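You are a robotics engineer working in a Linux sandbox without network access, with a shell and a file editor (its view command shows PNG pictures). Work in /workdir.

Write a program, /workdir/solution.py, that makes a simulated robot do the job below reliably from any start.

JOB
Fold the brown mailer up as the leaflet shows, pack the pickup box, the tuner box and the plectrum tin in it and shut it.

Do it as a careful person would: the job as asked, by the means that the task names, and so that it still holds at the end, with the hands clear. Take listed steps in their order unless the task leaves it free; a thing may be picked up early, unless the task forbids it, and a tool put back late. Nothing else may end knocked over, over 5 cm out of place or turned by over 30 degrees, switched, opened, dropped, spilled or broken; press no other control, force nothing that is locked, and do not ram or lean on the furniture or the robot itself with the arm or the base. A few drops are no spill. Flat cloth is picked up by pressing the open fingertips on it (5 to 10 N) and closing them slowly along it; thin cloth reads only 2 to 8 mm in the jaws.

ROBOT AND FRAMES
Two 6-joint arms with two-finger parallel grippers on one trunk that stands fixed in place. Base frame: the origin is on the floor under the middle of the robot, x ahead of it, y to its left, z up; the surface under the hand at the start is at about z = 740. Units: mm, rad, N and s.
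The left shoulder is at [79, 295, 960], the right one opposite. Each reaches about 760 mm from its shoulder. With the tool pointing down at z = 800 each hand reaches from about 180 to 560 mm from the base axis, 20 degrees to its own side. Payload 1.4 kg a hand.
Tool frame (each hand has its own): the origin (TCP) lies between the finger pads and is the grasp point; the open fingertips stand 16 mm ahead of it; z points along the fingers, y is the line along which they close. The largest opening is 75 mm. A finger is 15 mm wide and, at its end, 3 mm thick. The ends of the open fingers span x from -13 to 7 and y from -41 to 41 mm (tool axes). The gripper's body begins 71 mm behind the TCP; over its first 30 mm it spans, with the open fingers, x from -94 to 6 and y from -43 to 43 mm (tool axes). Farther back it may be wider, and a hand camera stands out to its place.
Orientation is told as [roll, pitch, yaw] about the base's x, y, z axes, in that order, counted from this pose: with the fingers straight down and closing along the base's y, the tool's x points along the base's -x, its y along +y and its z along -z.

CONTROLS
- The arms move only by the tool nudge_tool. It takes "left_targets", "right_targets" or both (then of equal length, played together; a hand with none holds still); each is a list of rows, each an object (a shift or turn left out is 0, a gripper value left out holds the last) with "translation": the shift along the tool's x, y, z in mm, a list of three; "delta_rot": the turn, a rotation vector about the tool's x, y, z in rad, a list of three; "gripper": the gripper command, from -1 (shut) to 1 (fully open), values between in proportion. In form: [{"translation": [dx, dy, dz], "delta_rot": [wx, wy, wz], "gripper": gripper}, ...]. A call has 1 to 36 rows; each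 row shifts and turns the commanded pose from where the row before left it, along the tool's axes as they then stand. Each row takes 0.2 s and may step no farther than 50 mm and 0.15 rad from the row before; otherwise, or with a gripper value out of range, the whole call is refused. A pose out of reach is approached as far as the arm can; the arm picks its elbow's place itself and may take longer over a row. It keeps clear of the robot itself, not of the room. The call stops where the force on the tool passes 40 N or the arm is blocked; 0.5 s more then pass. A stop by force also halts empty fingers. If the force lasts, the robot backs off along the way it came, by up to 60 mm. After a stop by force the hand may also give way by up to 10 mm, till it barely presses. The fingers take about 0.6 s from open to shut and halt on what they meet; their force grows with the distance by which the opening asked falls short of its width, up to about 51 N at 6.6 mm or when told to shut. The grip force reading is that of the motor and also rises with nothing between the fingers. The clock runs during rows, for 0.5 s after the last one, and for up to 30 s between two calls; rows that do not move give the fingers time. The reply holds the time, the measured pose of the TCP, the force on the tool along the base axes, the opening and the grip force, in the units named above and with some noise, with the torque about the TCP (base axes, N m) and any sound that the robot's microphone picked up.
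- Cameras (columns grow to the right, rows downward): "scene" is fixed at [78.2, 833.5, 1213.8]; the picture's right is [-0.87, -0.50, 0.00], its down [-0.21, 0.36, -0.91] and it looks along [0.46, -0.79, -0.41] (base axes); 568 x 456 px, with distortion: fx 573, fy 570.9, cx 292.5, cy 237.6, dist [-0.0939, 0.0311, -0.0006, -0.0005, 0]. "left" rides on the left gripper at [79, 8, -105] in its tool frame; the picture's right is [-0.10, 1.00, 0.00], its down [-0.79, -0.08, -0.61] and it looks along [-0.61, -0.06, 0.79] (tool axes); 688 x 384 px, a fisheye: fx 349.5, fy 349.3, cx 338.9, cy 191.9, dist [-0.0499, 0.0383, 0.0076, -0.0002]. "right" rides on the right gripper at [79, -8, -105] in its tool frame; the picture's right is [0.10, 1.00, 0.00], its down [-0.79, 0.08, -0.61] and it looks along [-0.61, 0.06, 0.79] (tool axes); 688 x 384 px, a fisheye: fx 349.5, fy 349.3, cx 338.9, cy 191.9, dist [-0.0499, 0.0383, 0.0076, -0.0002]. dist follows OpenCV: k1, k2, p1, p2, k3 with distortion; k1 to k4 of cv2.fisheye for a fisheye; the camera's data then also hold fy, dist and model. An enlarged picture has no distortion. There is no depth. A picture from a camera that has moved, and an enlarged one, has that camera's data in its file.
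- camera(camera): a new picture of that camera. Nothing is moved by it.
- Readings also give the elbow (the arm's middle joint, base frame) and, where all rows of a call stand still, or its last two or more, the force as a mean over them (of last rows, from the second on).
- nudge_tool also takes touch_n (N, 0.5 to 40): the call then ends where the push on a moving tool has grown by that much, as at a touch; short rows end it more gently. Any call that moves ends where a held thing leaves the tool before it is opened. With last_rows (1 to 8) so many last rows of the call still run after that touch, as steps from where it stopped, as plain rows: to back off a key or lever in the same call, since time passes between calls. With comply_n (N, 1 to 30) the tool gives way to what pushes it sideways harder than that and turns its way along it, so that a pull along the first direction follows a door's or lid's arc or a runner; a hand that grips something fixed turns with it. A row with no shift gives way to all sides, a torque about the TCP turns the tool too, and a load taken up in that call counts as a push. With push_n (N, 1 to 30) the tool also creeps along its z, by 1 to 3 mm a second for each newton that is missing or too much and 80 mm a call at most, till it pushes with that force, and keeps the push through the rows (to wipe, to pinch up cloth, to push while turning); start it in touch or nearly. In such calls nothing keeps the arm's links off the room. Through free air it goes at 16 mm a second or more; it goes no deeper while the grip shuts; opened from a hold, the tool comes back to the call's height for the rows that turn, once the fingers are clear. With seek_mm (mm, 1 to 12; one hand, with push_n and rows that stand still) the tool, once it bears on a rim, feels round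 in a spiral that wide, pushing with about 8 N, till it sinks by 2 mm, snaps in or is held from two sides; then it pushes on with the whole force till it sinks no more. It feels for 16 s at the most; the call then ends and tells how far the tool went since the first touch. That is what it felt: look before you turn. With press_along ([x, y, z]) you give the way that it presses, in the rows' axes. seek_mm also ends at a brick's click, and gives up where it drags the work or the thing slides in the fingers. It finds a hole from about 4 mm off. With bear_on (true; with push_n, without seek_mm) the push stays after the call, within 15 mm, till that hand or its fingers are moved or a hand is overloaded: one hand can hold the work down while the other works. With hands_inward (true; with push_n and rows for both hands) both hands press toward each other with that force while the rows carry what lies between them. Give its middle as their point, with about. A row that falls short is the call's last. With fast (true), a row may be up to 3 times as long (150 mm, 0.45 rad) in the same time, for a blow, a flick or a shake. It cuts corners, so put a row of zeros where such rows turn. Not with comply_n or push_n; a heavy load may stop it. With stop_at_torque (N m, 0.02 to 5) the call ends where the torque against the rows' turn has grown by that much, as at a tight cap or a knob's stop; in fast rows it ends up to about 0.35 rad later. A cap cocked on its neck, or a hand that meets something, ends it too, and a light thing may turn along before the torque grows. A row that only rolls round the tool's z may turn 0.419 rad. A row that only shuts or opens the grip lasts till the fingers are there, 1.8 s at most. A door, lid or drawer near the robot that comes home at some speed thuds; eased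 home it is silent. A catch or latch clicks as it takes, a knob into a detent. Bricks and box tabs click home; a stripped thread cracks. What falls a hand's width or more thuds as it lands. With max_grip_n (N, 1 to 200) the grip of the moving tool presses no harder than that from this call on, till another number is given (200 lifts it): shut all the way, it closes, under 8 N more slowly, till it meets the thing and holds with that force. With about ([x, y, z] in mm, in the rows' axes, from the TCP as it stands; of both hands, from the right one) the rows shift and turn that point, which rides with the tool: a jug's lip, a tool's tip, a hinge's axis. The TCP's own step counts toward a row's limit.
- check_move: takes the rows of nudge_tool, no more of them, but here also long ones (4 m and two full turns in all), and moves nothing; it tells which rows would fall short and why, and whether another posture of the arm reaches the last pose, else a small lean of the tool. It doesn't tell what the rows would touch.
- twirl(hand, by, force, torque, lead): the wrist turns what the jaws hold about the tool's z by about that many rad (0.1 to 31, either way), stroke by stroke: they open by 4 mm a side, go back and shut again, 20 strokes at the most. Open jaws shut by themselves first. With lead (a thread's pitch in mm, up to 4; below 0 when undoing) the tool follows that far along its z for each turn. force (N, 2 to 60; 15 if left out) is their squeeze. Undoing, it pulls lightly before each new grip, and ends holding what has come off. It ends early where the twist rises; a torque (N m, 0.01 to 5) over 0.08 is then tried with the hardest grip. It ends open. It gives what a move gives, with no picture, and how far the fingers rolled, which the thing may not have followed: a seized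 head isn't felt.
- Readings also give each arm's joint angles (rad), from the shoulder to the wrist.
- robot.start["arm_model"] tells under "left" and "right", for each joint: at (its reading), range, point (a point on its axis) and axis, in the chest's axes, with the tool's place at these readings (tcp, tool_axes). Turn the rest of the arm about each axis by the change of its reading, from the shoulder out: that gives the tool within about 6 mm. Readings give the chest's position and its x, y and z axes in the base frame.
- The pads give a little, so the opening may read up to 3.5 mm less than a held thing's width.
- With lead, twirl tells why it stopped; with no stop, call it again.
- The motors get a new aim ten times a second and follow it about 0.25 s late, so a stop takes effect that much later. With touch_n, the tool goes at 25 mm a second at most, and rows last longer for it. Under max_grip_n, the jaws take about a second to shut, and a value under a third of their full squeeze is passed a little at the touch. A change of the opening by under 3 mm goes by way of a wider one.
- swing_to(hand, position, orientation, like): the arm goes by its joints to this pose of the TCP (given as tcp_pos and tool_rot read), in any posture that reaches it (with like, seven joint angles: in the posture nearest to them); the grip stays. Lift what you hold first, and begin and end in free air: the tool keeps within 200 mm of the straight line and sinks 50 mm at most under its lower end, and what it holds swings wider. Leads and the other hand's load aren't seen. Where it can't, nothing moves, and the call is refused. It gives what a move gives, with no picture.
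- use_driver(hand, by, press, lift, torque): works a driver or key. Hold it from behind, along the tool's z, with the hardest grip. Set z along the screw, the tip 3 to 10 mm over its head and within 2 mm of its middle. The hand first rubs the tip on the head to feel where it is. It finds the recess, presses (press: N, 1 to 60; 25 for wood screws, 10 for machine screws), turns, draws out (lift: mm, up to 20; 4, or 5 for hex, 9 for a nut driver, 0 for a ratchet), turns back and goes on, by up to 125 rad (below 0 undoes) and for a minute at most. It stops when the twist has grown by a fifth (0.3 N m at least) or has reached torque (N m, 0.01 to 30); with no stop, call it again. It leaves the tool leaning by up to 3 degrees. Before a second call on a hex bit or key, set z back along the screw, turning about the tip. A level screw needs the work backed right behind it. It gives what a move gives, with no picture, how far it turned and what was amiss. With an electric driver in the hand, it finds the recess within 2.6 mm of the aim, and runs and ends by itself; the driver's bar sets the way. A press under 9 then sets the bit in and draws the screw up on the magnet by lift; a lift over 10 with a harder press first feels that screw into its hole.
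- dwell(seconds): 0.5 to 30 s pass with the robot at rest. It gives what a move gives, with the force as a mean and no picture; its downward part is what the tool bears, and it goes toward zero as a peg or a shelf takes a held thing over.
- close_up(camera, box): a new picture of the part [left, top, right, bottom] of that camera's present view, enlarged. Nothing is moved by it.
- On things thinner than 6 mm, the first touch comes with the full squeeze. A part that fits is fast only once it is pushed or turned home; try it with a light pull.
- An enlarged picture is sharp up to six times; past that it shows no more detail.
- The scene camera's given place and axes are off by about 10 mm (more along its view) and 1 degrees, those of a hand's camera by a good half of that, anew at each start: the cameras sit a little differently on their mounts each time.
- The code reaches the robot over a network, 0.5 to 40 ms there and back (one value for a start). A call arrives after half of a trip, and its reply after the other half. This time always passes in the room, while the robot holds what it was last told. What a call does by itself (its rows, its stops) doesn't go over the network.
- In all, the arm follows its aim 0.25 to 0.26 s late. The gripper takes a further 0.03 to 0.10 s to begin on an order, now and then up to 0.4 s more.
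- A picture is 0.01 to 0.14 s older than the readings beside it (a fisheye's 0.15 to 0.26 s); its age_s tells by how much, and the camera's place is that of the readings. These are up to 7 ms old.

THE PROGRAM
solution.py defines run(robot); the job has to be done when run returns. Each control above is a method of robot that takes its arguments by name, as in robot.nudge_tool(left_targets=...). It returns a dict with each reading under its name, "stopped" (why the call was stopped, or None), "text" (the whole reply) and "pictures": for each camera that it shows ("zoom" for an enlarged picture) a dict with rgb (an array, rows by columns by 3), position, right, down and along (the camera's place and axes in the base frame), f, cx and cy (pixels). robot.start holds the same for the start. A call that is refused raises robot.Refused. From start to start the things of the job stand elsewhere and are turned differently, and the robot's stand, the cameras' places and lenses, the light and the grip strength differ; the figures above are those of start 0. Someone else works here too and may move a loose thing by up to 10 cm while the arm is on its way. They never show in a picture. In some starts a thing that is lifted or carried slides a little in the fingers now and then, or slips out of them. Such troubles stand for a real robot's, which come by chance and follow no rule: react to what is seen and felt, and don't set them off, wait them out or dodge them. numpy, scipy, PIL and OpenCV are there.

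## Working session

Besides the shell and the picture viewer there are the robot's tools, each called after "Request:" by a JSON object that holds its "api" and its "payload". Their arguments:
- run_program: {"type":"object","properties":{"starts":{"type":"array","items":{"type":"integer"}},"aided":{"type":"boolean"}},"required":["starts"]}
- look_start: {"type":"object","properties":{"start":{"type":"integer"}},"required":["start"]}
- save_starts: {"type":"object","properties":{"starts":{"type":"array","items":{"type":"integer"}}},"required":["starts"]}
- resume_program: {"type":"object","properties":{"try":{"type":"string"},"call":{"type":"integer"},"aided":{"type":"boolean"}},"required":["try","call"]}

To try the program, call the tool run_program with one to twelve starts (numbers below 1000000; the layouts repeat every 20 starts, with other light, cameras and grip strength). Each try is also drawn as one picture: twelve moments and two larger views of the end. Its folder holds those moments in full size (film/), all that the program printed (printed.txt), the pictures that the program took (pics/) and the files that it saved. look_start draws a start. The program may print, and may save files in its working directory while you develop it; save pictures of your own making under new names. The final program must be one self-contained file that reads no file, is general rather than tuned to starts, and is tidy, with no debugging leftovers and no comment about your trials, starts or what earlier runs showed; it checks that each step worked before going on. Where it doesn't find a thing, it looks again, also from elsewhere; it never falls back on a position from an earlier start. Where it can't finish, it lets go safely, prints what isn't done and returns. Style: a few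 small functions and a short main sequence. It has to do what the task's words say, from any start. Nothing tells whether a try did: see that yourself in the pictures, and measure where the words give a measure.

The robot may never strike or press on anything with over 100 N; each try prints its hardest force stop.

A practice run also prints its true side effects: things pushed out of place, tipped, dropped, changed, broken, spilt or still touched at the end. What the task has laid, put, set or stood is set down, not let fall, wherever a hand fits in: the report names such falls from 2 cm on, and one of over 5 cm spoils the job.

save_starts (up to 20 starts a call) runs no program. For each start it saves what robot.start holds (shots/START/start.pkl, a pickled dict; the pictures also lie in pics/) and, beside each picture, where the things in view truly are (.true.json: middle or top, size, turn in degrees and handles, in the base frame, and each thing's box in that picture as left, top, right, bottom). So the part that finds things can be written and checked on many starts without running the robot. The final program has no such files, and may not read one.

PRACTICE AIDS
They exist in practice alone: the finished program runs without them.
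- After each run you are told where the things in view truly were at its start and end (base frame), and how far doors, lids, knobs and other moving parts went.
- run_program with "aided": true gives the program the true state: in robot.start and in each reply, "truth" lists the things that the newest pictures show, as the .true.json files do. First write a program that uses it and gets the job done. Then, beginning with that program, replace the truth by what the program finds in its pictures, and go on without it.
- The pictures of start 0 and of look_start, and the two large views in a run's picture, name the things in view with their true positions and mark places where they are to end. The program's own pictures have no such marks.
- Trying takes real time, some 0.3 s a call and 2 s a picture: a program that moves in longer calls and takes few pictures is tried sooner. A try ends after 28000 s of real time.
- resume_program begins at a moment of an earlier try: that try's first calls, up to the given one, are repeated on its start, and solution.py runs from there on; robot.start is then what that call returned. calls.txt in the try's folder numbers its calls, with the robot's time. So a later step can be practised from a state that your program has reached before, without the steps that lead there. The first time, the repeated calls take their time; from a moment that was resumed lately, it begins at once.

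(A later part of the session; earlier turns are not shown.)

Request:
{"api": "run_program", "payload": {"starts": [4,6,8,10,15,16,18,19,0,2], "aided": true}}

```text
start 4: the program ran to its end; ended at 275 s after 114 calls; force stops 0; side effects: none; picture: runs/074_start4/film.png
truly, at the start (base frame, mm): brown mailer middle [350.0, 23.0, 741.0], turned -88.0 degrees; pickup box middle [485.0, 279.0, 749.0], turned 94.0 degrees; brown mailer inside top [354.0, 23.0, 743.0], turned -88.0 degrees; tuner box middle [460.0, -209.0, 748.0], turned -97.0 degrees; plectrum tin middle [578.0, -170.0, 748.0], turned 2.0 degrees; brown mailer right inner wall middle [355.0, -173.0, 741.0], turned to -0.0 degrees (shut 90.0, open 0.0); brown mailer right wall top middle [354.0, -137.0, 741.0], turned to -0.0 degrees (shut 90.0, open 0.0); brown mailer right outer wall middle [353.0, -99.0, 741.0], turned to -0.0 degrees (shut 90.0, open 0.0); red plug middle [383.0, -325.0, 747.0], turned -90.0 degrees; brown mailer right front ear middle [269.0, -87.0, 741.0], turned to -0.0 degrees (shut 90.0, open 0.0); brown mailer right back ear middle [437.0, -82.0, 741.0], turned to 0.0 degrees (shut 90.0, open 0.0); brown mailer left front ear middle [263.0, 128.0, 741.0], turned to -0.0 degrees (shut 90.0, open 0.0); red patch lead middle [284.0, -355.0, 743.0]; brown mailer front wall middle [265.0, 21.0, 741.0], turned to 0.0 degrees (shut 90.0, open 0.0); red plug middle [383.0, -385.0, 747.0], turned -90.0 degrees; brown mailer left outer wall middle [346.0, 146.0, 741.0], turned to -0.0 degrees (shut 90.0, open 0.0)
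truly, at the end (base frame, mm): brown mailer middle [352.0, 35.0, 741.0], turned -87.0 degrees; pickup box middle [485.0, 279.0, 749.0], turned 94.0 degrees; brown mailer inside top [356.0, 35.0, 743.0], turned -87.0 degrees; tuner box middle [463.0, -209.0, 748.0], turned -99.0 degrees; plectrum tin middle [578.0, -170.0, 748.0], turned 2.0 degrees; brown mailer left inner wall middle [342.0, 231.0, 742.0], turned to -0.0 degrees (shut 90.0, open 0.0); brown mailer left wall top middle [344.0, 195.0, 742.0], turned to -0.0 degrees (shut 90.0, open 0.0); brown mailer left outer wall middle [346.0, 158.0, 742.0], turned to 0.1 degrees (shut 90.0, open 0.0); brown mailer left front ear middle [263.0, 139.0, 749.0], turned to -0.0 degrees (shut 90.0, open 0.0); brown mailer left back ear middle [425.0, 147.0, 758.0], turned to 0.0 degrees (shut 90.0, open 0.0); brown mailer right inner wall middle [362.0, -161.0, 742.0], turned to -0.0 degrees (shut 90.0, open 0.0); brown mailer right wall top middle [360.0, -124.0, 742.0], turned to 0.0 degrees (shut 90.0, open 0.0); brown mailer right front ear middle [274.0, -76.0, 749.0], turned to 0.9 degrees (shut 90.0, open 0.0); brown mailer right outer wall middle [358.0, -87.0, 742.0], turned to 0.0 degrees (shut 90.0, open 0.0); brown mailer left lid wing middle [493.0, 142.0, 811.0], turned to 24.4 degrees (shut 90.0, open 0.0); brown mailer right back ear middle [436.0, -68.0, 759.0], turned to 1.1 degrees (shut 90.0, open 0.0)
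truly, parts that move: brown mailer right inner wall turns from 90 (shut) to 0 (open) degrees: -0 at the start, -0 to 0.1 on the way, -0 at the end; brown mailer right wall top turns from 90 (shut) to 0 (open) degrees: -0 at the start, -0 to 0.2 on the way, 0 at the end; brown mailer right outer wall turns from 90 (shut) to 0 (open) degrees: -0 at the start, -0 to 3.2 on the way, 0 at the end; brown mailer right front ear turns from 90 (shut) to 0 (open) degrees: -0 at the start, -0 to 1 on the way, 0.9 at the end; brown mailer right back ear turns from 90 (shut) to 0 (open) degrees: 0 at the start, 0 to 1.3 on the way, 1.1 at the end; brown mailer left front ear turns from 90 (shut) to 0 (open) degrees: -0 at the start, -0 to -0 on the way, -0 at the end; brown mailer front wall turns from 90 (shut) to 0 (open) degrees: 0 at the start, 0 to 15.6 on the way, 12.8 at the end; brown mailer left outer wall turns from 90 (shut) to 0 (open) degrees: -0 at the start, -0 to 0.7 on the way, 0.1 at the end

start 6: the program ran to its end; ended at 639 s after 248 calls; force stops 0; side effects: none; picture: runs/074_start6/film.png
truly, at the start (base frame, mm): brown mailer middle [374.0, -3.0, 741.0], turned -84.0 degrees; pickup box middle [516.0, 250.0, 749.0], turned 51.0 degrees; brown mailer inside top [378.0, -3.0, 743.0], turned -84.0 degrees; tuner box middle [513.0, -213.0, 748.0], turned -7.0 degrees; plectrum tin middle [654.0, -186.0, 748.0], turned 161.0 degrees; brown mailer left front ear middle [279.0, 95.0, 741.0], turned to -0.0 degrees (shut 90.0, open 0.0); brown mailer left outer wall middle [361.0, 119.0, 741.0], turned to -0.0 degrees (shut 90.0, open 0.0); brown mailer left wall top middle [357.0, 156.0, 741.0], turned to -0.0 degrees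 (shut 90.0, open 0.0); yellow power lead middle [334.0, -475.0, 743.0]; brown mailer left inner wall middle [353.0, 192.0, 741.0], turned to -0.0 degrees (shut 90.0, open 0.0); white plug middle [423.0, -566.0, 745.0], turned -90.0 degrees; yellow plug middle [423.0, -505.0, 745.0], turned -90.0 degrees; brown mailer left back ear middle [446.0, 113.0, 741.0], turned to 0.0 degrees (shut 90.0, open 0.0); yellow plug middle [423.0, -445.0, 745.0], turned -90.0 degrees; brown mailer front wall middle [289.0, -12.0, 741.0], turned to 0.0 degrees (shut 90.0, open 0.0); red patch lead middle [334.0, -355.0, 743.0]
truly, at the end (base frame, mm): brown mailer middle [383.0, 26.0, 741.0], turned -89.0 degrees; pickup box middle [510.0, 259.0, 749.0], turned -1.0 degrees; brown mailer inside top [387.0, 26.0, 743.0], turned -89.0 degrees; tuner box middle [513.0, -213.0, 748.0], turned -7.0 degrees; plectrum tin middle [654.0, -186.0, 748.0], turned 161.0 degrees; brown mailer right inner wall middle [386.0, -113.0, 804.0], turned to 13.9 degrees (shut 90.0, open 0.0); brown mailer left lid wing middle [438.0, 125.0, 860.0], turned to 33.9 degrees (shut 90.0, open 0.0); brown mailer right lid wing middle [455.0, -75.0, 857.0], turned to 0.0 degrees (shut 90.0, open 0.0); brown mailer right wall top middle [386.0, -125.0, 770.0], turned to 75.9 degrees (shut 90.0, open 0.0); brown mailer right front ear middle [350.0, -64.0, 777.0], turned to 79.5 degrees (shut 90.0, open 0.0); brown mailer left front ear middle [347.0, 109.0, 778.0], turned to 93.5 degrees (shut 90.0, open 0.0); brown mailer left inner wall middle [380.0, 222.0, 742.0], turned to -0.0 degrees (shut 90.0, open 0.0); brown mailer left wall top middle [381.0, 186.0, 742.0], turned to -0.0 degrees (shut 90.0, open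 0.0); brown mailer right outer wall middle [385.0, -94.0, 754.0], turned to 21.6 degrees (shut 90.0, open 0.0); brown mailer left back ear middle [416.0, 114.0, 777.0], turned to 84.6 degrees (shut 90.0, open 0.0); brown mailer left outer wall middle [381.0, 148.0, 742.0], turned to 0.1 degrees (shut 90.0, open 0.0)
truly, parts that move: brown mailer left front ear turns from 90 (shut) to 0 (open) degrees: -0 at the start, -2.3 to 160.4 on the way, 93.5 at the end; brown mailer left outer wall turns from 90 (shut) to 0 (open) degrees: -0 at the start, -0 to 6.9 on the way, 0.1 at the end; brown mailer left wall top turns from 90 (shut) to 0 (open) degrees: -0 at the start, -0.1 to 0.1 on the way, -0 at the end; brown mailer left inner wall turns from 90 (shut) to 0 (open) degrees: -0 at the start, -0.1 to 0.1 on the way, -0 at the end; brown mailer left back ear turns from 90 (shut) to 0 (open) degrees: 0 at the start, -16.7 to 142.1 on the way, 84.6 at the end; brown mailer front wall turns from 90 (shut) to 0 (open) degrees: 0 at the start, 0 to 135.6 on the way, 79.9 at the end; brown mailer right inner wall turns from 90 (shut) to 0 (open) degrees: -0 at the start, -29 to 131.4 on the way, 13.9 at the end; brown mailer right wall top turns from 90 (shut) to 0 (open) degrees: -0 at the start, -0 to 149.7 on the way, 75.9 at the end

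start 8: the program ran to its end; ended at 277 s after 167 calls; force stops 0; side effects: none; picture: runs/074_start8/film.png
truly, at the start (base frame, mm): brown mailer middle [371.0, 98.0, 741.0], turned -89.0 degrees; pickup box middle [505.0, 267.0, 749.0], turned -151.0 degrees; brown mailer inside top [375.0, 98.0, 743.0], turned -89.0 degrees; tuner box middle [508.0, -139.0, 748.0], turned -100.0 degrees; plectrum tin middle [597.0, -168.0, 748.0], turned 74.0 degrees; brown mailer left outer wall middle [369.0, 220.0, 741.0], turned to -0.0 degrees (shut 90.0, open 0.0); brown mailer right inner wall middle [375.0, -99.0, 741.0], turned to -0.0 degrees (shut 90.0, open 0.0); brown mailer left front ear middle [285.0, 204.0, 741.0], turned to -0.0 degrees (shut 90.0, open 0.0); brown mailer left wall top middle [368.0, 258.0, 741.0], turned to -0.0 degrees (shut 90.0, open 0.0); brown mailer right wall top middle [375.0, -62.0, 741.0], turned to -0.0 degrees (shut 90.0, open 0.0); brown mailer front wall middle [286.0, 96.0, 741.0], turned to 0.0 degrees (shut 90.0, open 0.0); brown mailer left back ear middle [453.0, 207.0, 741.0], turned to 0.0 degrees (shut 90.0, open 0.0); brown mailer back wall middle [457.0, 99.0, 741.0], turned to -0.0 degrees (shut 90.0, open 0.0); brown mailer right front ear middle [289.0, -12.0, 741.0], turned to -0.0 degrees (shut 90.0, open 0.0); brown mailer right outer wall middle [374.0, -25.0, 741.0], turned to -0.0 degrees (shut 90.0, open 0.0); brown mailer left inner wall middle [367.0, 294.0, 741.0], turned to -0.0 degrees (shut 90.0, open 0.0)
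truly, at the end (base frame, mm): brown mailer middle [371.0, 98.0, 741.0], turned -89.0 degrees; pickup box middle [505.0, 267.0, 749.0], turned -151.0 degrees; brown mailer inside top [375.0, 98.0, 743.0], turned -89.0 degrees; tuner box middle [508.0, -139.0, 748.0], turned -100.0 degrees; plectrum tin middle [597.0, -168.0, 748.0], turned 74.0 degrees; brown mailer right wall top middle [375.0, -62.0, 741.0], turned to -0.0 degrees (shut 90.0, open 0.0); brown mailer right inner wall middle [375.0, -99.0, 741.0], turned to -0.0 degrees (shut 90.0, open 0.0); brown mailer left wall top middle [368.0, 258.0, 741.0], turned to -0.0 degrees (shut 90.0, open 0.0); brown mailer left inner wall middle [367.0, 294.0, 741.0], turned to -0.0 degrees (shut 90.0, open 0.0); brown mailer right front ear middle [289.0, -12.0, 741.0], turned to -0.0 degrees (shut 90.0, open 0.0); brown mailer right outer wall middle [374.0, -25.0, 741.0], turned to -0.0 degrees (shut 90.0, open 0.0); brown mailer left outer wall middle [369.0, 220.0, 741.0], turned to -0.0 degrees (shut 90.0, open 0.0); brown mailer left front ear middle [285.0, 204.0, 741.0], turned to -0.0 degrees (shut 90.0, open 0.0); brown mailer left back ear middle [453.0, 207.0, 741.0], turned to 0.0 degrees (shut 90.0, open 0.0); brown mailer right back ear middle [458.0, -8.0, 741.0], turned to 0.0 degrees (shut 90.0, open 0.0); brown mailer front wall middle [286.0, 96.0, 741.0], turned to 0.0 degrees (shut 90.0, open 0.0)
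truly, parts that move: brown mailer left outer wall turns from 90 (shut) to 0 (open) degrees: -0 at the start, -0 to -0 on the way, -0 at the end; brown mailer right inner wall turns from 90 (shut) to 0 (open) degrees: -0 at the start, -0 to -0 on the way, -0 at the end; brown mailer left front ear turns from 90 (shut) to 0 (open) degrees: -0 at the start, -0 to -0 on the way, -0 at the end; brown mailer left wall top turns from 90 (shut) to 0 (open) degrees: -0 at the start, -0 to -0 on the way, -0 at the end; brown mailer right wall top turns from 90 (shut) to 0 (open) degrees: -0 at the start, -0 to -0 on the way, -0 at the end; brown mailer front wall turns from 90 (shut) to 0 (open) degrees: 0 at the start, 0 to 0 on the way, 0 at the end; brown mailer left back ear turns from 90 (shut) to 0 (open) degrees: 0 at the start, 0 to 0 on the way, 0 at the end; brown mailer back wall turns from 90 (shut) to 0 (open) degrees: -0 at the start, -0 to -0 on the way, -0 at the end

start 10: the program ran to its end; ended at 713 s after 278 calls; force stops 0; side effects: none; picture: runs/074_start10/film.png
truly, at the start (base frame, mm): brown mailer middle [395.0, 80.0, 741.0], turned -104.0 degrees; pickup box middle [557.0, 276.0, 749.0], turned -118.0 degrees; brown mailer inside top [399.0, 79.0, 743.0], turned -104.0 degrees; tuner box middle [462.0, -190.0, 748.0], turned -165.0 degrees; plectrum tin middle [612.0, -156.0, 748.0], turned 160.0 degrees; brown mailer front wall middle [313.0, 100.0, 741.0], turned to 0.0 degrees (shut 90.0, open 0.0); brown mailer left front ear middle [339.0, 204.0, 741.0], turned to -0.0 degrees (shut 90.0, open 0.0); yellow power lead middle [335.0, -475.0, 743.0]; brown mailer left outer wall middle [424.0, 199.0,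 741.0], turned to -0.0 degrees (shut 90.0, open 0.0); brown mailer right front ear middle [288.0, -5.0, 741.0], turned to -0.0 degrees (shut 90.0, open 0.0); red patch lead middle [334.0, -355.0, 743.0]; brown mailer left wall top middle [433.0, 235.0, 741.0], turned to -0.0 degrees (shut 90.0, open 0.0); yellow plug middle [423.0, -445.0, 745.0], turned -90.0 degrees; brown mailer right outer wall middle [366.0, -39.0, 741.0], turned to -0.0 degrees (shut 90.0, open 0.0); brown mailer back wall middle [479.0, 59.0, 741.0], turned to -0.0 degrees (shut 90.0, open 0.0); yellow plug middle [423.0, -505.0, 745.0], turned -90.0 degrees
truly, at the end (base frame, mm): brown mailer middle [388.0, 8.0, 741.0], turned -89.0 degrees; pickup box middle [557.0, 276.0, 749.0], turned -118.0 degrees; brown mailer inside top [392.0, 8.0, 743.0], turned -89.0 degrees; tuner box middle [554.0, -234.0, 748.0], turned 178.0 degrees; plectrum tin middle [461.0, -263.0, 748.0], turned -180.0 degrees; brown mailer right inner wall middle [389.0, -123.0, 802.0], turned to 72.7 degrees (shut 90.0, open 0.0); brown mailer right lid wing middle [452.0, -93.0, 858.0], turned to 11.5 degrees (shut 90.0, open 0.0); brown mailer left lid wing middle [455.0, 110.0, 858.0], turned to 0.5 degrees (shut 90.0, open 0.0); brown mailer right wall top middle [390.0, -143.0, 775.0], turned to 32.8 degrees (shut 90.0, open 0.0); brown mailer right front ear middle [356.0, -79.0, 777.0], turned to 87.2 degrees (shut 90.0, open 0.0); brown mailer left front ear middle [354.0, 91.0, 777.0], turned to 94.1 degrees (shut 90.0, open 0.0); brown mailer right outer wall middle [389.0, -111.0, 757.0], turned to 26.4 degrees (shut 90.0, open 0.0); brown mailer left wall top middle [387.0, 168.0, 742.0], turned to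 0.0 degrees (shut 90.0, open 0.0); brown mailer left inner wall middle [386.0, 204.0, 742.0], turned to 0.0 degrees (shut 90.0, open 0.0); brown mailer left back ear middle [421.0, 95.0, 777.0], turned to 85.5 degrees (shut 90.0, open 0.0); brown mailer right back ear middle [423.0, -78.0, 777.0], turned to 87.1 degrees (shut 90.0, open 0.0)
truly, parts that move: brown mailer front wall turns from 90 (shut) to 0 (open) degrees: 0 at the start, 0 to 137.8 on the way, 82.4 at the end; brown mailer left front ear turns from 90 (shut) to 0 (open) degrees: -0 at the start, -5.8 to 157.4 on the way, 94.1 at the end; brown mailer left outer wall turns from 90 (shut) to 0 (open) degrees: -0 at the start, -0 to 4.7 on the way, 0.2 at the end; brown mailer right front ear turns from 90 (shut) to 0 (open) degrees: -0 at the start, -5.8 to 160.1 on the way, 87.2 at the end; brown mailer left wall top turns from 90 (shut) to 0 (open) degrees: -0 at the start, -0 to 0.1 on the way, 0 at the end; brown mailer right outer wall turns from 90 (shut) to 0 (open) degrees: -0 at the start, -0 to 90.5 on the way, 26.4 at the end; brown mailer back wall turns from 90 (shut) to 0 (open) degrees: -0 at the start, -0.1 to 143 on the way, 81.6 at the end; brown mailer left inner wall turns from 90 (shut) to 0 (open) degrees: -0 at the start, -0 to 0.1 on the way, 0 at the end

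start 15: the program ran to its end; ended at 325 s after 141 calls; force stops 0; side effects: none; picture: runs/074_start15/film.png
truly, at the start (base frame, mm): brown mailer middle [315.0, -21.0, 741.0], turned -71.0 degrees; pickup box middle [466.0, 276.0, 749.0], turned 121.0 degrees; brown mailer inside top [319.0, -20.0, 743.0], turned -71.0 degrees; tuner box middle [484.0, -162.0, 748.0], turned -4.0 degrees; plectrum tin middle [591.0, -224.0, 748.0], turned -114.0 degrees; brown mailer right wall top middle [367.0, -173.0, 741.0], turned to -0.0 degrees (shut 90.0, open 0.0); brown mailer right inner wall middle [379.0, -207.0, 741.0], turned to -0.0 degrees (shut 90.0, open 0.0); brown mailer left back ear middle [359.0, 108.0, 741.0], turned to 0.0 degrees (shut 90.0, open 0.0); brown mailer left outer wall middle [275.0, 94.0, 741.0], turned to -0.0 degrees (shut 90.0, open 0.0); brown mailer right outer wall middle [355.0, -137.0, 741.0], turned to -0.0 degrees (shut 90.0, open 0.0); brown mailer left wall top middle [263.0, 130.0, 741.0], turned to -0.0 degrees (shut 90.0, open 0.0); brown mailer right front ear middle [271.0, -151.0, 741.0], turned to -0.0 degrees (shut 90.0, open 0.0); brown mailer back wall middle [396.0, 6.0, 741.0], turned to -0.0 degrees (shut 90.0, open 0.0); brown mailer left inner wall middle [251.0, 164.0, 741.0], turned to -0.0 degrees (shut 90.0, open 0.0); brown mailer left front ear middle [200.0, 53.0, 741.0], turned to -0.0 degrees (shut 90.0, open 0.0); red plug middle [383.0, -325.0, 747.0], turned -90.0 degrees
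truly, at the end (base frame, mm): brown mailer middle [347.0, -5.0, 741.0], turned -94.0 degrees; pickup box middle [466.0, 276.0, 749.0], turned 121.0 degrees; brown mailer inside top [351.0, -5.0, 743.0], turned -94.0 degrees; tuner box middle [485.0, -242.0, 748.0], turned 179.0 degrees; plectrum tin middle [591.0, -224.0, 748.0], turned -114.0 degrees; brown mailer right wall top middle [334.0, -164.0, 742.0], turned to 0.0 degrees (shut 90.0, open 0.0); brown mailer right inner wall middle [331.0, -201.0, 742.0], turned to -0.0 degrees (shut 90.0, open 0.0); brown mailer right outer wall middle [337.0, -127.0, 742.0], turned to 0.0 degrees (shut 90.0, open 0.0); brown mailer right front ear middle [256.0, -106.0, 749.0], turned to 1.1 degrees (shut 90.0, open 0.0); brown mailer left inner wall middle [362.0, 191.0, 742.0], turned to 0.0 degrees (shut 90.0, open 0.0); brown mailer right back ear middle [412.0, -118.0, 765.0], turned to 1.2 degrees (shut 90.0, open 0.0); brown mailer left wall top middle [359.0, 154.0, 742.0], turned to 0.0 degrees (shut 90.0, open 0.0); brown mailer left front ear middle [272.0, 109.0, 749.0], turned to -0.0 degrees (shut 90.0, open 0.0); brown mailer right lid wing middle [471.0, -117.0, 826.0], turned to 0.7 degrees (shut 90.0, open 0.0); brown mailer left outer wall middle [356.0, 117.0, 742.0], turned to 0.0 degrees (shut 90.0, open 0.0); brown mailer left back ear middle [429.0, 97.0, 765.0], turned to -0.3 degrees (shut 90.0, open 0.0)
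truly, parts that move: brown mailer right wall top turns from 90 (shut) to 0 (open) degrees: -0 at the start, -0 to 0.1 on the way, 0 at the end; brown mailer right inner wall turns from 90 (shut) to 0 (open) degrees: -0 at the start, -0 to -0 on the way, -0 at the end; brown mailer left back ear turns from 90 (shut) to 0 (open) degrees: 0 at the start, -0.3 to 1.1 on the way, -0.3 at the end; brown mailer left outer wall turns from 90 (shut) to 0 (open) degrees: -0 at the start, -0 to 0.6 on the way, 0 at the end; brown mailer right outer wall turns from 90 (shut) to 0 (open) degrees: -0 at the start, -0 to 3.1 on the way, 0 at the end; brown mailer left wall top turns from 90 (shut) to 0 (open) degrees: -0 at the start, -0 to -0 on the way, 0 at the end; brown mailer right front ear turns from 90 (shut) to 0 (open) degrees: -0 at the start, -0 to 1.3 on the way, 1.1 at the end; brown mailer back wall turns from 90 (shut) to 0 (open) degrees: -0 at the start, -0 to 90.5 on the way, 45.6 at the end

start 16: the program ran to its end; ended at 687 s after 271 calls; force stops 0; side effects: none; picture: runs/074_start16/film.png
truly, at the start (base frame, mm): brown mailer middle [309.0, 84.0, 741.0], turned -96.0 degrees; pickup box middle [484.0, 276.0, 749.0], turned -115.0 degrees; brown mailer inside top [313.0, 83.0, 743.0], turned -96.0 degrees; tuner box middle [464.0, -130.0, 748.0], turned 97.0 degrees; plectrum tin middle [571.0, -206.0, 748.0], turned 114.0 degrees; yellow plug middle [323.0, -505.0, 745.0], turned -90.0 degrees; yellow plug middle [323.0, -445.0, 745.0], turned -90.0 degrees; white plug middle [323.0, -566.0, 745.0], turned -90.0 degrees; brown mailer left outer wall middle [322.0, 206.0, 741.0], turned to -0.0 degrees (shut 90.0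, open 0.0); brown mailer front wall middle [224.0, 93.0, 741.0], turned to 0.0 degrees (shut 90.0, open 0.0); brown mailer back wall middle [394.0, 74.0, 741.0], turned to -0.0 degrees (shut 90.0, open 0.0); red plug middle [333.0, -385.0, 747.0], turned -90.0 degrees; brown mailer left front ear middle [237.0, 200.0, 741.0], turned to -0.0 degrees (shut 90.0, open 0.0); yellow power lead middle [235.0, -475.0, 743.0]; brown mailer left back ear middle [404.0, 182.0, 741.0], turned to 0.0 degrees (shut 90.0, open 0.0); brown mailer left wall top middle [326.0, 243.0, 741.0], turned to -0.0 degrees (shut 90.0, open 0.0)
truly, at the end (base frame, mm): brown mailer middle [389.0, 57.0, 741.0], turned -89.0 degrees; pickup box middle [495.0, 290.0, 749.0], turned 180.0 degrees; brown mailer inside top [393.0, 58.0, 743.0], turned -89.0 degrees; tuner box middle [469.0, -227.0, 748.0], turned 179.0 degrees; plectrum tin middle [571.0, -206.0, 748.0], turned 114.0 degrees; brown mailer right inner wall middle [391.0, -81.0, 805.0], turned to 9.5 degrees (shut 90.0, open 0.0); brown mailer right lid wing middle [459.0, -43.0, 858.0], turned to 10.0 degrees (shut 90.0, open 0.0); brown mailer right wall top middle [391.0, -93.0, 771.0], turned to 78.5 degrees (shut 90.0, open 0.0); brown mailer left lid wing middle [460.0, 161.0, 857.0], turned to 0.2 degrees (shut 90.0, open 0.0); brown mailer right front ear middle [355.0, -33.0, 777.0], turned to 77.5 degrees (shut 90.0, open 0.0); brown mailer left front ear middle [353.0, 140.0, 777.0], turned to 95.4 degrees (shut 90.0, open 0.0); brown mailer right outer wall middle [390.0, -62.0, 755.0], turned to 22.5 degrees (shut 90.0, open 0.0); brown mailer left inner wall middle [386.0, 254.0, 742.0], turned to -0.0 degrees (shut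 90.0, open 0.0); brown mailer left wall top middle [386.0, 217.0, 742.0], turned to 0.0 degrees (shut 90.0, open 0.0); brown mailer left back ear middle [423.0, 144.0, 778.0], turned to 86.3 degrees (shut 90.0, open 0.0); brown mailer left outer wall middle [387.0, 180.0, 742.0], turned to 0.3 degrees (shut 90.0, open 0.0)
truly, parts that move: brown mailer left outer wall turns from 90 (shut) to 0 (open) degrees: -0 at the start, -0 to 3 on the way, 0.3 at the end; brown mailer front wall turns from 90 (shut) to 0 (open) degrees: 0 at the start, 0 to 135.9 on the way, 81.1 at the end; brown mailer back wall turns from 90 (shut) to 0 (open) degrees: -0 at the start, -0 to 137.6 on the way, 79 at the end; brown mailer left front ear turns from 90 (shut) to 0 (open) degrees: -0 at the start, -2.7 to 159.4 on the way, 95.4 at the end; brown mailer left back ear turns from 90 (shut) to 0 (open) degrees: 0 at the start, -1.4 to 144.9 on the way, 86.3 at the end; brown mailer left wall top turns from 90 (shut) to 0 (open) degrees: -0 at the start, -0 to 0.1 on the way, 0 at the end; brown mailer left inner wall turns from 90 (shut) to 0 (open) degrees: -0 at the start, -0 to -0 on the way, -0 at the end; brown mailer right inner wall turns from 90 (shut) to 0 (open) degrees: -0 at the start, -16.4 to 122.1 on the way, 9.5 at the end

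start 18: the program ran to its end; ended at 671 s after 255 calls; force stops 0; side effects: none; picture: runs/074_start18/film.png
truly, at the start (base frame, mm): brown mailer middle [305.0, -50.0, 741.0], turned -101.0 degrees; pickup box middle [478.0, 164.0, 749.0], turned 109.0 degrees; brown mailer inside top [309.0, -51.0, 743.0], turned -101.0 degrees; tuner box middle [249.0, -350.0, 748.0], turned -177.0 degrees; plectrum tin middle [537.0, -254.0, 748.0], turned 71.0 degrees; brown mailer left front ear middle [243.0, 72.0, 741.0], turned to -0.0 degrees (shut 90.0, open 0.0); brown mailer left outer wall middle [328.0, 70.0, 741.0], turned to -0.0 degrees (shut 90.0, open 0.0); brown mailer front wall middle [221.0, -34.0, 741.0], turned to 0.0 degrees (shut 90.0, open 0.0); brown mailer left wall top middle [336.0, 107.0, 741.0], turned to -0.0 degrees (shut 90.0, open 0.0); brown mailer left inner wall middle [343.0, 143.0, 741.0], turned to -0.0 degrees (shut 90.0, open 0.0); brown mailer left back ear middle [408.0, 40.0, 741.0], turned to 0.0 degrees (shut 90.0, open 0.0); brown mailer back wall middle [389.0, -66.0, 741.0], turned to -0.0 degrees (shut 90.0, open 0.0); brown mailer right inner wall middle [267.0, -243.0, 741.0], turned to -0.0 degrees (shut 90.0, open 0.0); brown mailer right wall top middle [274.0, -207.0, 741.0], turned to -0.0 degrees (shut 90.0, open 0.0); brown mailer right outer wall middle [282.0, -170.0, 741.0], turned to -0.0 degrees (shut 90.0, open 0.0); brown mailer right back ear middle [367.0, -172.0, 741.0], turned to 0.0 degrees (shut 90.0, open 0.0)
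truly, at the end (base frame, mm): brown mailer middle [377.0, -30.0, 741.0], turned -90.0 degrees; pickup box middle [489.0, 200.0, 749.0], turned -176.0 degrees; brown mailer inside top [381.0, -30.0, 743.0], turned -90.0 degrees; tuner box middle [249.0, -350.0, 748.0], turned -177.0 degrees; plectrum tin middle [537.0, -254.0, 748.0], turned 71.0 degrees; brown mailer right inner wall middle [377.0, -160.0, 802.0], turned to 72.9 degrees (shut 90.0, open 0.0); brown mailer right lid wing middle [443.0, -132.0, 858.0], turned to 10.8 degrees (shut 90.0, open 0.0); brown mailer right wall top middle [377.0, -181.0, 775.0], turned to 33.6 degrees (shut 90.0, open 0.0); brown mailer left lid wing middle [448.0, 72.0, 857.0], turned to 0.5 degrees (shut 90.0, open 0.0); brown mailer right front ear middle [342.0, -119.0, 777.0], turned to 79.0 degrees (shut 90.0, open 0.0); brown mailer left front ear middle [343.0, 56.0, 777.0], turned to 88.0 degrees (shut 90.0, open 0.0); brown mailer right outer wall middle [377.0, -149.0, 757.0], turned to 26.5 degrees (shut 90.0, open 0.0); brown mailer left inner wall middle [376.0, 166.0, 742.0], turned to 0.0 degrees (shut 90.0, open 0.0); brown mailer left wall top middle [376.0, 130.0, 742.0], turned to 0.1 degrees (shut 90.0, open 0.0); brown mailer left back ear middle [411.0, 56.0, 777.0], turned to 86.1 degrees (shut 90.0, open 0.0); brown mailer right back ear middle [411.0, -117.0, 777.0], turned to 85.0 degrees (shut 90.0, open 0.0)
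truly, parts that move: brown mailer left front ear turns from 90 (shut) to 0 (open) degrees: -0 at the start, -4.1 to 158.6 on the way, 88 at the end; brown mailer left outer wall turns from 90 (shut) to 0 (open) degrees: -0 at the start, -0 to 4.4 on the way, 0.3 at the end; brown mailer front wall turns from 90 (shut) to 0 (open) degrees: 0 at the start, 0 to 136.8 on the way, 81.7 at the end; brown mailer left wall top turns from 90 (shut) to 0 (open) degrees: -0 at the start, -0 to 0.2 on the way, 0.1 at the end; brown mailer left inner wall turns from 90 (shut) to 0 (open) degrees: -0 at the start, -0 to 0.1 on the way, 0 at the end; brown mailer left back ear turns from 90 (shut) to 0 (open) degrees: 0 at the start, -0.5 to 144.6 on the way, 86.1 at the end; brown mailer back wall turns from 90 (shut) to 0 (open) degrees: -0 at the start, -0.1 to 142.2 on the way, 80 at the end; brown mailer right inner wall turns from 90 (shut) to 0 (open) degrees: -0 at the start, -0 to 129.4 on the way, 72.9 at the end

start 19: the program ran to its end; ended at 741 s after 311 calls; force stops 0; side effects: none; picture: runs/074_start19/film.png
truly, at the start (base frame, mm): brown mailer middle [289.0, 92.0, 741.0], turned -102.0 degrees; pickup box middle [529.0, 280.0, 749.0], turned -129.0 degrees; brown mailer inside top [293.0, 91.0, 743.0], turned -102.0 degrees; tuner box middle [362.0, -179.0, 748.0], turned -133.0 degrees; plectrum tin middle [504.0, -155.0, 748.0], turned -39.0 degrees; yellow plug middle [323.0, -505.0, 745.0], turned -90.0 degrees; yellow plug middle [323.0, -445.0, 745.0], turned -90.0 degrees; brown mailer left back ear middle [392.0, 180.0, 741.0], turned to 0.0 degrees (shut 90.0, open 0.0); brown mailer left wall top middle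 [321.0, 248.0, 741.0], turned to -0.0 degrees (shut 90.0, open 0.0); brown mailer left outer wall middle [313.0, 212.0, 741.0], turned to -0.0 degrees (shut 90.0, open 0.0); white plug middle [323.0, -566.0, 745.0], turned -90.0 degrees; brown mailer left inner wall middle [328.0, 284.0, 741.0], turned to -0.0 degrees (shut 90.0, open 0.0); red plug middle [333.0, -385.0, 747.0], turned -90.0 degrees; yellow power lead middle [234.0, -475.0, 743.0]; brown mailer left lid wing middle [475.0, 158.0, 741.0], turned to 0.0 degrees (shut 90.0, open 0.0); brown mailer left front ear middle [228.0, 214.0, 741.0], turned to -0.0 degrees (shut 90.0, open 0.0)
truly, at the end (base frame, mm): brown mailer middle [388.0, 64.0, 741.0], turned -91.0 degrees; pickup box middle [529.0, 280.0, 749.0], turned -129.0 degrees; brown mailer inside top [392.0, 64.0, 743.0], turned -91.0 degrees; tuner box middle [478.0, -243.0, 748.0], turned 180.0 degrees; plectrum tin middle [572.0, -214.0, 748.0], turned 0.0 degrees; brown mailer right inner wall middle [387.0, -54.0, 811.0], turned to 71.0 degrees (shut 90.0, open 0.0); brown mailer right wall top middle [386.0, -79.0, 787.0], turned to 32.3 degrees (shut 90.0, open 0.0); brown mailer right lid wing middle [449.0, -39.0, 858.0], turned to 10.6 degrees (shut 90.0, open 0.0); brown mailer left lid wing middle [456.0, 165.0, 858.0], turned to -0.2 degrees (shut 90.0, open 0.0); brown mailer right front ear middle [353.0, -22.0, 777.0], turned to 87.3 degrees (shut 90.0, open 0.0); brown mailer left front ear middle [355.0, 146.0, 777.0], turned to 97.2 degrees (shut 90.0, open 0.0); brown mailer right outer wall middle [387.0, -51.0, 763.0], turned to 38.6 degrees (shut 90.0, open 0.0); brown mailer left inner wall middle [391.0, 260.0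, 742.0], turned to 0.0 degrees (shut 90.0, open 0.0); brown mailer left wall top middle [390.0, 224.0, 742.0], turned to 0.1 degrees (shut 90.0, open 0.0); brown mailer right back ear middle [420.0, -24.0, 777.0], turned to 83.8 degrees (shut 90.0, open 0.0); brown mailer left back ear middle [423.0, 150.0, 777.0], turned to 85.9 degrees (shut 90.0, open 0.0)
truly, parts that move: brown mailer left back ear turns from 90 (shut) to 0 (open) degrees: 0 at the start, -1 to 144.2 on the way, 85.9 at the end; brown mailer left wall top turns from 90 (shut) to 0 (open) degrees: -0 at the start, -0 to 0.1 on the way, 0.1 at the end; brown mailer left outer wall turns from 90 (shut) to 0 (open) degrees: -0 at the start, -0 to 6.4 on the way, 0.2 at the end; brown mailer left inner wall turns from 90 (shut) to 0 (open) degrees: -0 at the start, -0 to 0.1 on the way, 0 at the end; brown mailer left lid wing turns from 90 (shut) to 0 (open) degrees: 0 at the start, -0.7 to 0.8 on the way, -0.2 at the end; brown mailer left front ear turns from 90 (shut) to 0 (open) degrees: -0 at the start, -4.7 to 162.3 on the way, 97.2 at the end; brown mailer back wall turns from 90 (shut) to 0 (open) degrees: -0 at the start, -0.1 to 141.3 on the way, 82.2 at the end; brown mailer right back ear turns from 90 (shut) to 0 (open) degrees: 0 at the start, -13 to 140.3 on the way, 83.8 at the end

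start 0: the program ran to its end; ended at 890 s after 393 calls; force stops 0; side effects: none; picture: runs/074_start0/film.png
truly, at the start (base frame, mm): brown mailer middle [378.0, 131.0, 741.0], turned -112.0 degrees; pickup box middle [510.0, 378.0, 749.0], turned -94.0 degrees; brown mailer inside top [382.0, 129.0, 743.0], turned -112.0 degrees; tuner box middle [480.0, -163.0, 748.0], turned -37.0 degrees; plectrum tin middle [357.0, -183.0, 748.0], turned -171.0 degrees; brown mailer right inner wall middle [304.0, -51.0, 741.0], turned to -0.0 degrees (shut 90.0, open 0.0); brown mailer left front ear middle [341.0, 262.0, 741.0], turned to -0.0 degrees (shut 90.0, open 0.0); brown mailer right wall top middle [318.0, -17.0, 741.0], turned to -0.0 degrees (shut 90.0, open 0.0); brown mailer front wall middle [299.0, 163.0, 741.0], turned to 0.0 degrees (shut 90.0, open 0.0); brown mailer right outer wall middle [332.0, 17.0, 741.0], turned to 0.0 degrees (shut 90.0, open 0.0); brown mailer left outer wall middle [425.0, 244.0, 741.0], turned to -0.0 degrees (shut 90.0, open 0.0); brown mailer right back ear middle [415.0, -1.0, 741.0], turned to 0.0 degrees (shut 90.0, open 0.0); brown mailer left wall top middle [439.0, 279.0, 741.0], turned to -0.0 degrees (shut 90.0, open 0.0); brown mailer right front ear middle [260.0, 63.0, 741.0], turned to -0.0 degrees (shut 90.0, open 0.0); brown mailer left inner wall middle [453.0, 312.0, 741.0], turned to -0.0 degrees (shut 90.0, open 0.0); brown mailer left back ear middle [497.0, 198.0, 741.0], turned to 0.0 degrees (shut 90.0, open 0.0)
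truly, at the end (base frame, mm): brown mailer middle [382.0, 21.0, 741.0], turned -92.0 degrees; pickup box middle [510.0, 378.0, 749.0], turned -94.0 degrees; brown mailer inside top [386.0, 21.0, 743.0], turned -92.0 degrees; tuner box middle [471.0, -196.0, 748.0], turned 179.0 degrees; plectrum tin middle [583.0, -178.0, 748.0], turned 180.0 degrees; brown mailer left inner wall middle [385.0, 149.0, 804.0], turned to 73.5 degrees (shut 90.0, open 0.0); brown mailer right lid wing middle [441.0, -82.0, 858.0], turned to 10.5 degrees (shut 90.0, open 0.0); brown mailer right wall top middle [380.0, -64.0, 810.0], turned to 79.4 degrees (shut 90.0, open 0.0); brown mailer left wall top middle [386.0, 171.0, 778.0], turned to 32.3 degrees (shut 90.0, open 0.0); brown mailer left lid wing middle [451.0, 121.0, 858.0], turned to 0.2 degrees (shut 90.0, open 0.0); brown mailer left front ear middle [355.0, 108.0, 774.0], turned to 86.3 degrees (shut 90.0, open 0.0); brown mailer right outer wall middle [379.0, -67.0, 776.0], turned to 89.7 degrees (shut 90.0, open 0.0); brown mailer right inner wall middle [380.0, -60.0, 778.0], turned to 99.9 degrees (shut 90.0, open 0.0); brown mailer left outer wall middle [385.0, 139.0, 758.0], turned to 29.0 degrees (shut 90.0, open 0.0); brown mailer right back ear middle [413.0, -65.0, 777.0], turned to 89.4 degrees (shut 90.0, open 0.0); brown mailer left back ear middle [417.0, 107.0, 777.0], turned to 85.8 degrees (shut 90.0, open 0.0)
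truly, parts that move: brown mailer right inner wall turns from 90 (shut) to 0 (open) degrees: -0 at the start, -0.1 to 112.6 on the way, 99.9 at the end; brown mailer left front ear turns from 90 (shut) to 0 (open) degrees: -0 at the start, -4 to 158.5 on the way, 86.3 at the end; brown mailer right wall top turns from 90 (shut) to 0 (open) degrees: -0 at the start, -0.1 to 81.3 on the way, 79.4 at the end; brown mailer front wall turns from 90 (shut) to 0 (open) degrees: 0 at the start, 0 to 136.8 on the way, 90.2 at the end; brown mailer right outer wall turns from 90 (shut) to 0 (open) degrees: 0 at the start, 0 to 90.5 on the way, 89.7 at the end; brown mailer left outer wall turns from 90 (shut) to 0 (open) degrees: -0 at the start, -0 to 90.5 on the way, 29 at the end; brown mailer right back ear turns from 90 (shut) to 0 (open) degrees: 0 at the start, -14.8 to 136.2 on the way, 89.4 at the end; brown mailer left wall top turns from 90 (shut) to 0 (open) degrees: -0 at the start, -0 to 62.1 on the way, 32.3 at the end

start 2: the program ran to its end; ended at 286 s after 188 calls; force stops 0; side effects: none; picture: runs/074_start2/film.png
truly, at the start (base frame, mm): brown mailer middle [373.0, 4.0, 741.0], turned -57.0 degrees; pickup box middle [605.0, 321.0, 749.0], turned 54.0 degrees; brown mailer inside top [376.0, 6.0, 743.0], turned -57.0 degrees; tuner box middle [588.0, -64.0, 748.0], turned -172.0 degrees; plectrum tin middle [637.0, -169.0, 748.0], turned 138.0 degrees; brown mailer left outer wall middle [305.0, 106.0, 741.0], turned to -0.0 degrees (shut 90.0, open 0.0); brown mailer left wall top middle [284.0, 137.0, 741.0], turned to -0.0 degrees (shut 90.0, open 0.0); brown mailer right front ear middle [362.0, -132.0,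 741.0], turned to -0.0 degrees (shut 90.0, open 0.0); brown mailer left inner wall middle [264.0, 167.0, 741.0], turned to -0.0 degrees (shut 90.0, open 0.0); brown mailer front wall middle [301.0, -43.0, 741.0], turned to 0.0 degrees (shut 90.0, open 0.0); brown mailer left back ear middle [383.0, 140.0, 741.0], turned to 0.0 degrees (shut 90.0, open 0.0); brown mailer left front ear middle [243.0, 47.0, 741.0], turned to -0.0 degrees (shut 90.0, open 0.0); brown mailer right outer wall middle [440.0, -98.0, 741.0], turned to -0.0 degrees (shut 90.0, open 0.0); brown mailer right wall top middle [461.0, -130.0, 741.0], turned to -0.0 degrees (shut 90.0, open 0.0); brown mailer back wall middle [444.0, 51.0, 741.0], turned to -0.0 degrees (shut 90.0, open 0.0); brown mailer left lid wing middle [457.0, 182.0, 741.0], turned to 0.0 degrees (shut 90.0, open 0.0)
truly, at the end (base frame, mm): brown mailer middle [373.0, 4.0, 741.0], turned -57.0 degrees; pickup box middle [605.0, 321.0, 749.0], turned 54.0 degrees; brown mailer inside top [376.0, 6.0, 743.0], turned -57.0 degrees; tuner box middle [566.0, -201.0, 759.0], turned 133.0 degrees; plectrum tin middle [637.0, -169.0, 748.0], turned 138.0 degrees; brown mailer left inner wall middle [264.0, 167.0, 741.0], turned to -0.0 degrees (shut 90.0, open 0.0); brown mailer left wall top middle [284.0, 137.0, 741.0], turned to -0.0 degrees (shut 90.0, open 0.0); brown mailer right front ear middle [362.0, -132.0, 741.0], turned to -0.0 degrees (shut 90.0, open 0.0); brown mailer left outer wall middle [305.0, 106.0, 741.0], turned to -0.0 degrees (shut 90.0, open 0.0); brown mailer left back ear middle [383.0, 140.0, 741.0], turned to 0.0 degrees (shut 90.0, open 0.0); brown mailer front wall middle [301.0, -43.0, 741.0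], turned to 0.0 degrees (shut 90.0, open 0.0); red patch lead middle [334.0, -305.0, 743.0]; brown mailer left lid wing middle [457.0, 182.0, 741.0], turned to 0.0 degrees (shut 90.0, open 0.0); red plug middle [433.0, -275.0, 747.0], turned -90.0 degrees; brown mailer right outer wall middle [440.0, -98.0, 741.0], turned to -0.0 degrees (shut 90.0, open 0.0); brown mailer left front ear middle [243.0, 47.0, 741.0], turned to -0.0 degrees (shut 90.0, open 0.0)
truly, parts that move: brown mailer left outer wall turns from 90 (shut) to 0 (open) degrees: -0 at the start, -0 to -0 on the way, -0 at the end; brown mailer left wall top turns from 90 (shut) to 0 (open) degrees: -0 at the start, -0 to -0 on the way, -0 at the end; brown mailer right front ear turns from 90 (shut) to 0 (open) degrees: -0 at the start, -0 to -0 on the way, -0 at the end; brown mailer left inner wall turns from 90 (shut) to 0 (open) degrees: -0 at the start, -0 to -0 on the way, -0 at the end; brown mailer front wall turns from 90 (shut) to 0 (open) degrees: 0 at the start, 0 to 0 on the way, 0 at the end; brown mailer left back ear turns from 90 (shut) to 0 (open) degrees: 0 at the start, 0 to 0 on the way, 0 at the end; brown mailer left front ear turns from 90 (shut) to 0 (open) degrees: -0 at the start, -0 to -0 on the way, -0 at the end; brown mailer right outer wall turns from 90 (shut) to 0 (open) degrees: -0 at the start, -0 to -0 on the way, -0 at the end
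```

```bash
cd /workdir; cat > dev/br.sh <<'E'
#!/bin/bash
# br.sh run : brief of all starts
cd /workdir; for d in $(ls -dv runs/$1_start*); do echo "${d#runs/}: $(grep -E '^==|TROUBLE|FAILED|DONE' $d/log.txt | sed -E 's/^== (the )?//; s/ 0 [0-9.]+$//; s/ ([1-3]) [0-9.]+$/ #\1/' | cut -c1-${W:-110} | paste -sd'|')"; done
E
chmod +x dev/br.sh; dev/br.sh 074
```

```text
074_start0: making room|TROUBLE the pickup box could not be taken up|making room #1|back wall|front wall|left ears|right ears|right side|left side|left side #1|FAILED the left side 890.2
074_start2: making room|TROUBLE the plectrum tin could not be taken up|making room #1|TROUBLE the plectrum tin could not be taken up|FAILED making room 285.8
074_start4: making room|back wall|back wall #1|FAILED the back wall 274.9
074_start6: making room|back wall|front wall|left ears|right ears|right side|right side #1|FAILED the right side 638.8
074_start8: making room|TROUBLE the tuner box could not be taken up|making room #1|TROUBLE the tuner box could not be taken up|FAILED making room 276.5
074_start10: making room|back wall|front wall|left ears|right ears|right side|right side #1|FAILED the right side 712.7
074_start15: making room|back wall|back wall #1|FAILED the back wall 324.5
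074_start16: making room|back wall|front wall|left ears|right ears|right side|right side #1|FAILED the right side 686.5
074_start18: making room|back wall|front wall|left ears|right ears|right side|right side #1|TROUBLE stopped in row 2 (left hand): the arm was blocked (arm near the other arm); the commanded pose is now |FAILED the right side 670.3
074_start19: making room|back wall|front wall|left ears|right ears|right side|right side #1|FAILED the right side 741.1
```

```bash
cd /workdir; for n in 0 2 8; do echo "#### $n"; sed -n '/^lane/,/TROUBLE/p' runs/074_start$n/log.txt | cut -c1-150 | head -34; done
```

```text
#### 0
lane 20
   thing pickup box [511.6 375.   85. ] true [509.3 373.5 -94.4] z749.0 t0
   thing tuner box [ 472.8 -168.6  -38.2] true [ 475.7 -167.3  -37.4] z748.0 t0
   thing plectrum tin [ 352.6 -188.7    8.4] true [ 352.6 -186.5 -171.4] z748.0 t0
== making room 0 63.3
   mark 42
pick plectrum tin -1 0 0 12 -2.9
   sight plectrum tin 81.6 [ 353.  -188.5   11.3] true [ 352.6 -186.5 -171.4] z748.0 t0
   sight plectrum tin 83.7 [ 351.9 -189.5    8.5] true [ 352.6 -186.5 -171.4] z748.0 t0
[49]grasped r:96,-302,4 e0,1,-0 F1,-0,1 w38 pt@358,-185,748,-82,0
[50]lifted r:94,-306,39 e-1,-1,-3 F-0,-0,-1 w38 pt@354,-187,782,-82,1
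[51]aside r:302,-206,39 e-1,2,-3 F6,4,-0 w38 pt@581,-173,783,-90,1
[52]set r:304,-209,3 e0,-2,-1 F-0,1,4 w38 pt@582,-178,748,270,1
[53] r:305,-209,6 e2,-1,2 F-1,0,1 w48 pt@583,-178,748,270,0
[54]left r:300,-211,31 e3,-2,-2 F0,1,0 w48 
   sight plectrum tin 81.6 [ 580.1 -182.7    2.5] true [ 578.6 -183.   179.6] z748.0 t0
pick tuner box -1 1 0 12 0.2
   sight tuner box 83.9 [ 477.2 -169.7  143.1] true [ 475.7 -167.3  -37.4] z748.0 t0
   sight tuner box 91.4 [ 477.2 -169.6  143.7] true [ 475.7 -167.3  -37.4] z748.0 t0
[64]grasped r:205,-240,4 e-1,-0,0 F-1,-1,1 w63 tb@481,-164,749,54,0
[65]lifted r:203,-241,36 e-3,-1,-6 F3,0,-1 w63 tb@479,-164,780,54,1
[66]aside r:211,-270,37 e-3,1,-6 F1,0,-1 w63 tb@470,-190,781,90,0
[67]set r:211,-273,4 e-2,-2,0 F-0,1,3 w63 tb@470,-194,749,90,0
[68] r:212,-273,6 e-1,-2,1 F1,0,-1 w73 tb@470,-194,748,90,0
[69]left r:215,-277,34 e-0,0,0 F-0,0,-2 w73 
   sight tuner box 56.4 [ 469.3 -200.9    0.4] true [ 465.5 -198.2   -0.4] z748.0 t0
pick pickup box 1 0 0 22 1.0
   sight pickup box 34.3 [517.8 377.2  75.5] true [509.3 373.5 -94.4] z749.0 t0
pick pickup box 1 0 0 22 1.0
   sight pickup box 26.5 [521.  375.8  71.5] true [509.3 373.5 -94.4] z749.0 t0
pick pickup box 1 0 0 22 1.0
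   sight pickup box 22.1 [526.9 373.3  58.9] true [509.3 373.5 -94.4] z749.0 t0
pick pickup box 1 0 0 22 1.0
   sight pickup box 36.8 [519.  377.1  75.2] true [509.3 373.5 -94.4] z749.0 t0
#### 2
lane 25
   thing pickup box [610.  323.3  53.3] true [604.8 323.5  54.6] z749.0 t0
   thing tuner box [592.1 -66.5   7. ] true [ 591.8  -61.7 -171.4] z748.0 t0
   thing plectrum tin [ 643.  -170.9  140.8] true [ 641.9 -166.1  138.6] z748.0 t0
== making room 0 59.7
   mark 46
pick tuner box -1 0 0 22 15.4
   sight tuner box 100.0 [593.4 -64.    9.8] true [ 591.8  -61.7 -171.4] z748.0 t0
   sight tuner box 100.0 [594.5 -64.7   7.1] true [ 591.8  -61.7 -171.4] z748.0 t0
[53]grasped r:142,-176,3 e0,2,-1 F-2,-0,-2 w45 tb@588,-61,749,-83,0
[54]lifted r:138,-175,34 e-3,2,-8 F-6,1,-0 w45 tb@585,-62,779,-83,1
[55]aside r:45,-276,36 e0,2,-5 F1,-0,-0 w45 tb@563,-199,782,225,1
[56]set r:46,-280,19 e1,-1,16 F2,1,8 w45 tb@567,-201,766,225,1
[57] r:45,-282,8 e-1,-3,5 F-1,1,0 w55 tb@567,-200,759,226,15
[58]left r:42,-272,30 e-1,-4,-1 F4,-0,-2 w55 tb@566,-201,759,223,16
   sight tuner box 50.9 [ 575.6 -208.2  130.3] true [ 571.2 -198.9  133.6] z759.0 t16
pick plectrum tin -1 2 0 42 7.4
   sight plectrum tin 87.7 [ 643.9 -175.5  135.9] true [ 641.9 -166.1  138.6] z748.0 t0
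   sight plectrum tin 0.0  true [ 641.9 -166.1  138.6] z748.0 t0
pick plectrum tin -1 2 0 42 16.7
   sight plectrum tin 86.0 [ 645.  -176.2  134.9] true [ 641.9 -166.1  138.6] z748.0 t0
   sight plectrum tin 0.0  true [ 641.9 -166.1  138.6] z748.0 t0
pick plectrum tin -1 2 0 42 13.8
   sight plectrum tin 86.0 [ 643.9 -175.4  138.4] true [ 641.9 -166.1  138.6] z748.0 t0
   sight plectrum tin 0.0  true [ 641.9 -166.1  138.6] z748.0 t0
pick plectrum tin -1 2 0 42 11.2
   sight plectrum tin 86.0 [ 643.  -174.   140.4] true [ 641.9 -166.1  138.6] z748.0 t0
   sight plectrum tin 0.0  true [ 641.9 -166.1  138.6] z748.0 t0
pick plectrum tin -1 2 0 42 17.0
   sight plectrum tin 82.5 [ 644.3 -175.   134.8] true [ 641.9 -166.1  138.6] z748.0 t0
   sight plectrum tin 0.0  true [ 641.9 -166.1  138.6] z748.0 t0
pick plectrum tin -1 2 0 42 11.2
   sight plectrum tin 86.0 [ 643.8 -175.3  139. ] true [ 641.9 -166.1  138.6] z748.0 t0
   sight plectrum tin 0.0  true [ 641.9 -166.1  138.6] z748.0 t0
#### 8
lane 30
   thing pickup box [516.1 270.2  29.2] true [ 512.6  270.2 -150.9] z749.0 t0
   thing tuner box [ 518.  -140.    79.4] true [ 516.  -135.8  -99.9] z748.0 t0
   thing plectrum tin [ 606.9 -170.5   71.5] true [ 605.  -164.7   74.1] z748.0 t0
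== making room 0 55.3
   mark 40
pick tuner box -1 0 0 12 -0.5
   sight tuner box 94.7 [ 514.6 -137.9   79.8] true [ 516.  -135.8  -99.9] z748.0 t0
   sight tuner box 33.9 [ 520.4 -141.5   63.7] true [ 516.  -135.8  -99.9] z748.0 t0
pick tuner box -1 0 0 12 -0.5
   sight tuner box 100.0 [ 515.  -137.9   80.2] true [ 516.  -135.8  -99.9] z748.0 t0
   sight tuner box 38.2 [ 520.1 -140.6   65. ] true [ 516.  -135.8  -99.9] z748.0 t0
pick tuner box -1 0 0 12 -0.4
   sight tuner box 96.4 [ 514.9 -137.8   79.7] true [ 516.  -135.8  -99.9] z748.0 t0
   sight tuner box 25.5 [ 521.5 -143.2   57.4] true [ 516.  -135.8  -99.9] z748.0 t0
pick tuner box -1 0 0 12 -0.4
   sight tuner box 94.4 [ 514.9 -137.8   80.1] true [ 516.  -135.8  -99.9] z748.0 t0
   sight tuner box 27.3 [ 521.  -145.1   59.5] true [ 516.  -135.8  -99.9] z748.0 t0
pick tuner box -1 0 0 12 -0.5
   sight tuner box 98.2 [ 515.1 -138.1   79.8] true [ 516.  -135.8  -99.9] z748.0 t0
   sight tuner box 28.6 [ 520.7 -139.9   63.2] true [ 516.  -135.8  -99.9] z748.0 t0
pick tuner box -1 0 0 12 -0.5
   sight tuner box 90.7 [ 515.2 -138.1   80.2] true [ 516.  -135.8  -99.9] z748.0 t0
   sight tuner box 25.0 [ 520.6 -144.9   57.7] true [ 516.  -135.8  -99.9] z748.0 t0
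TROUBLE the tuner box could not be taken up
```

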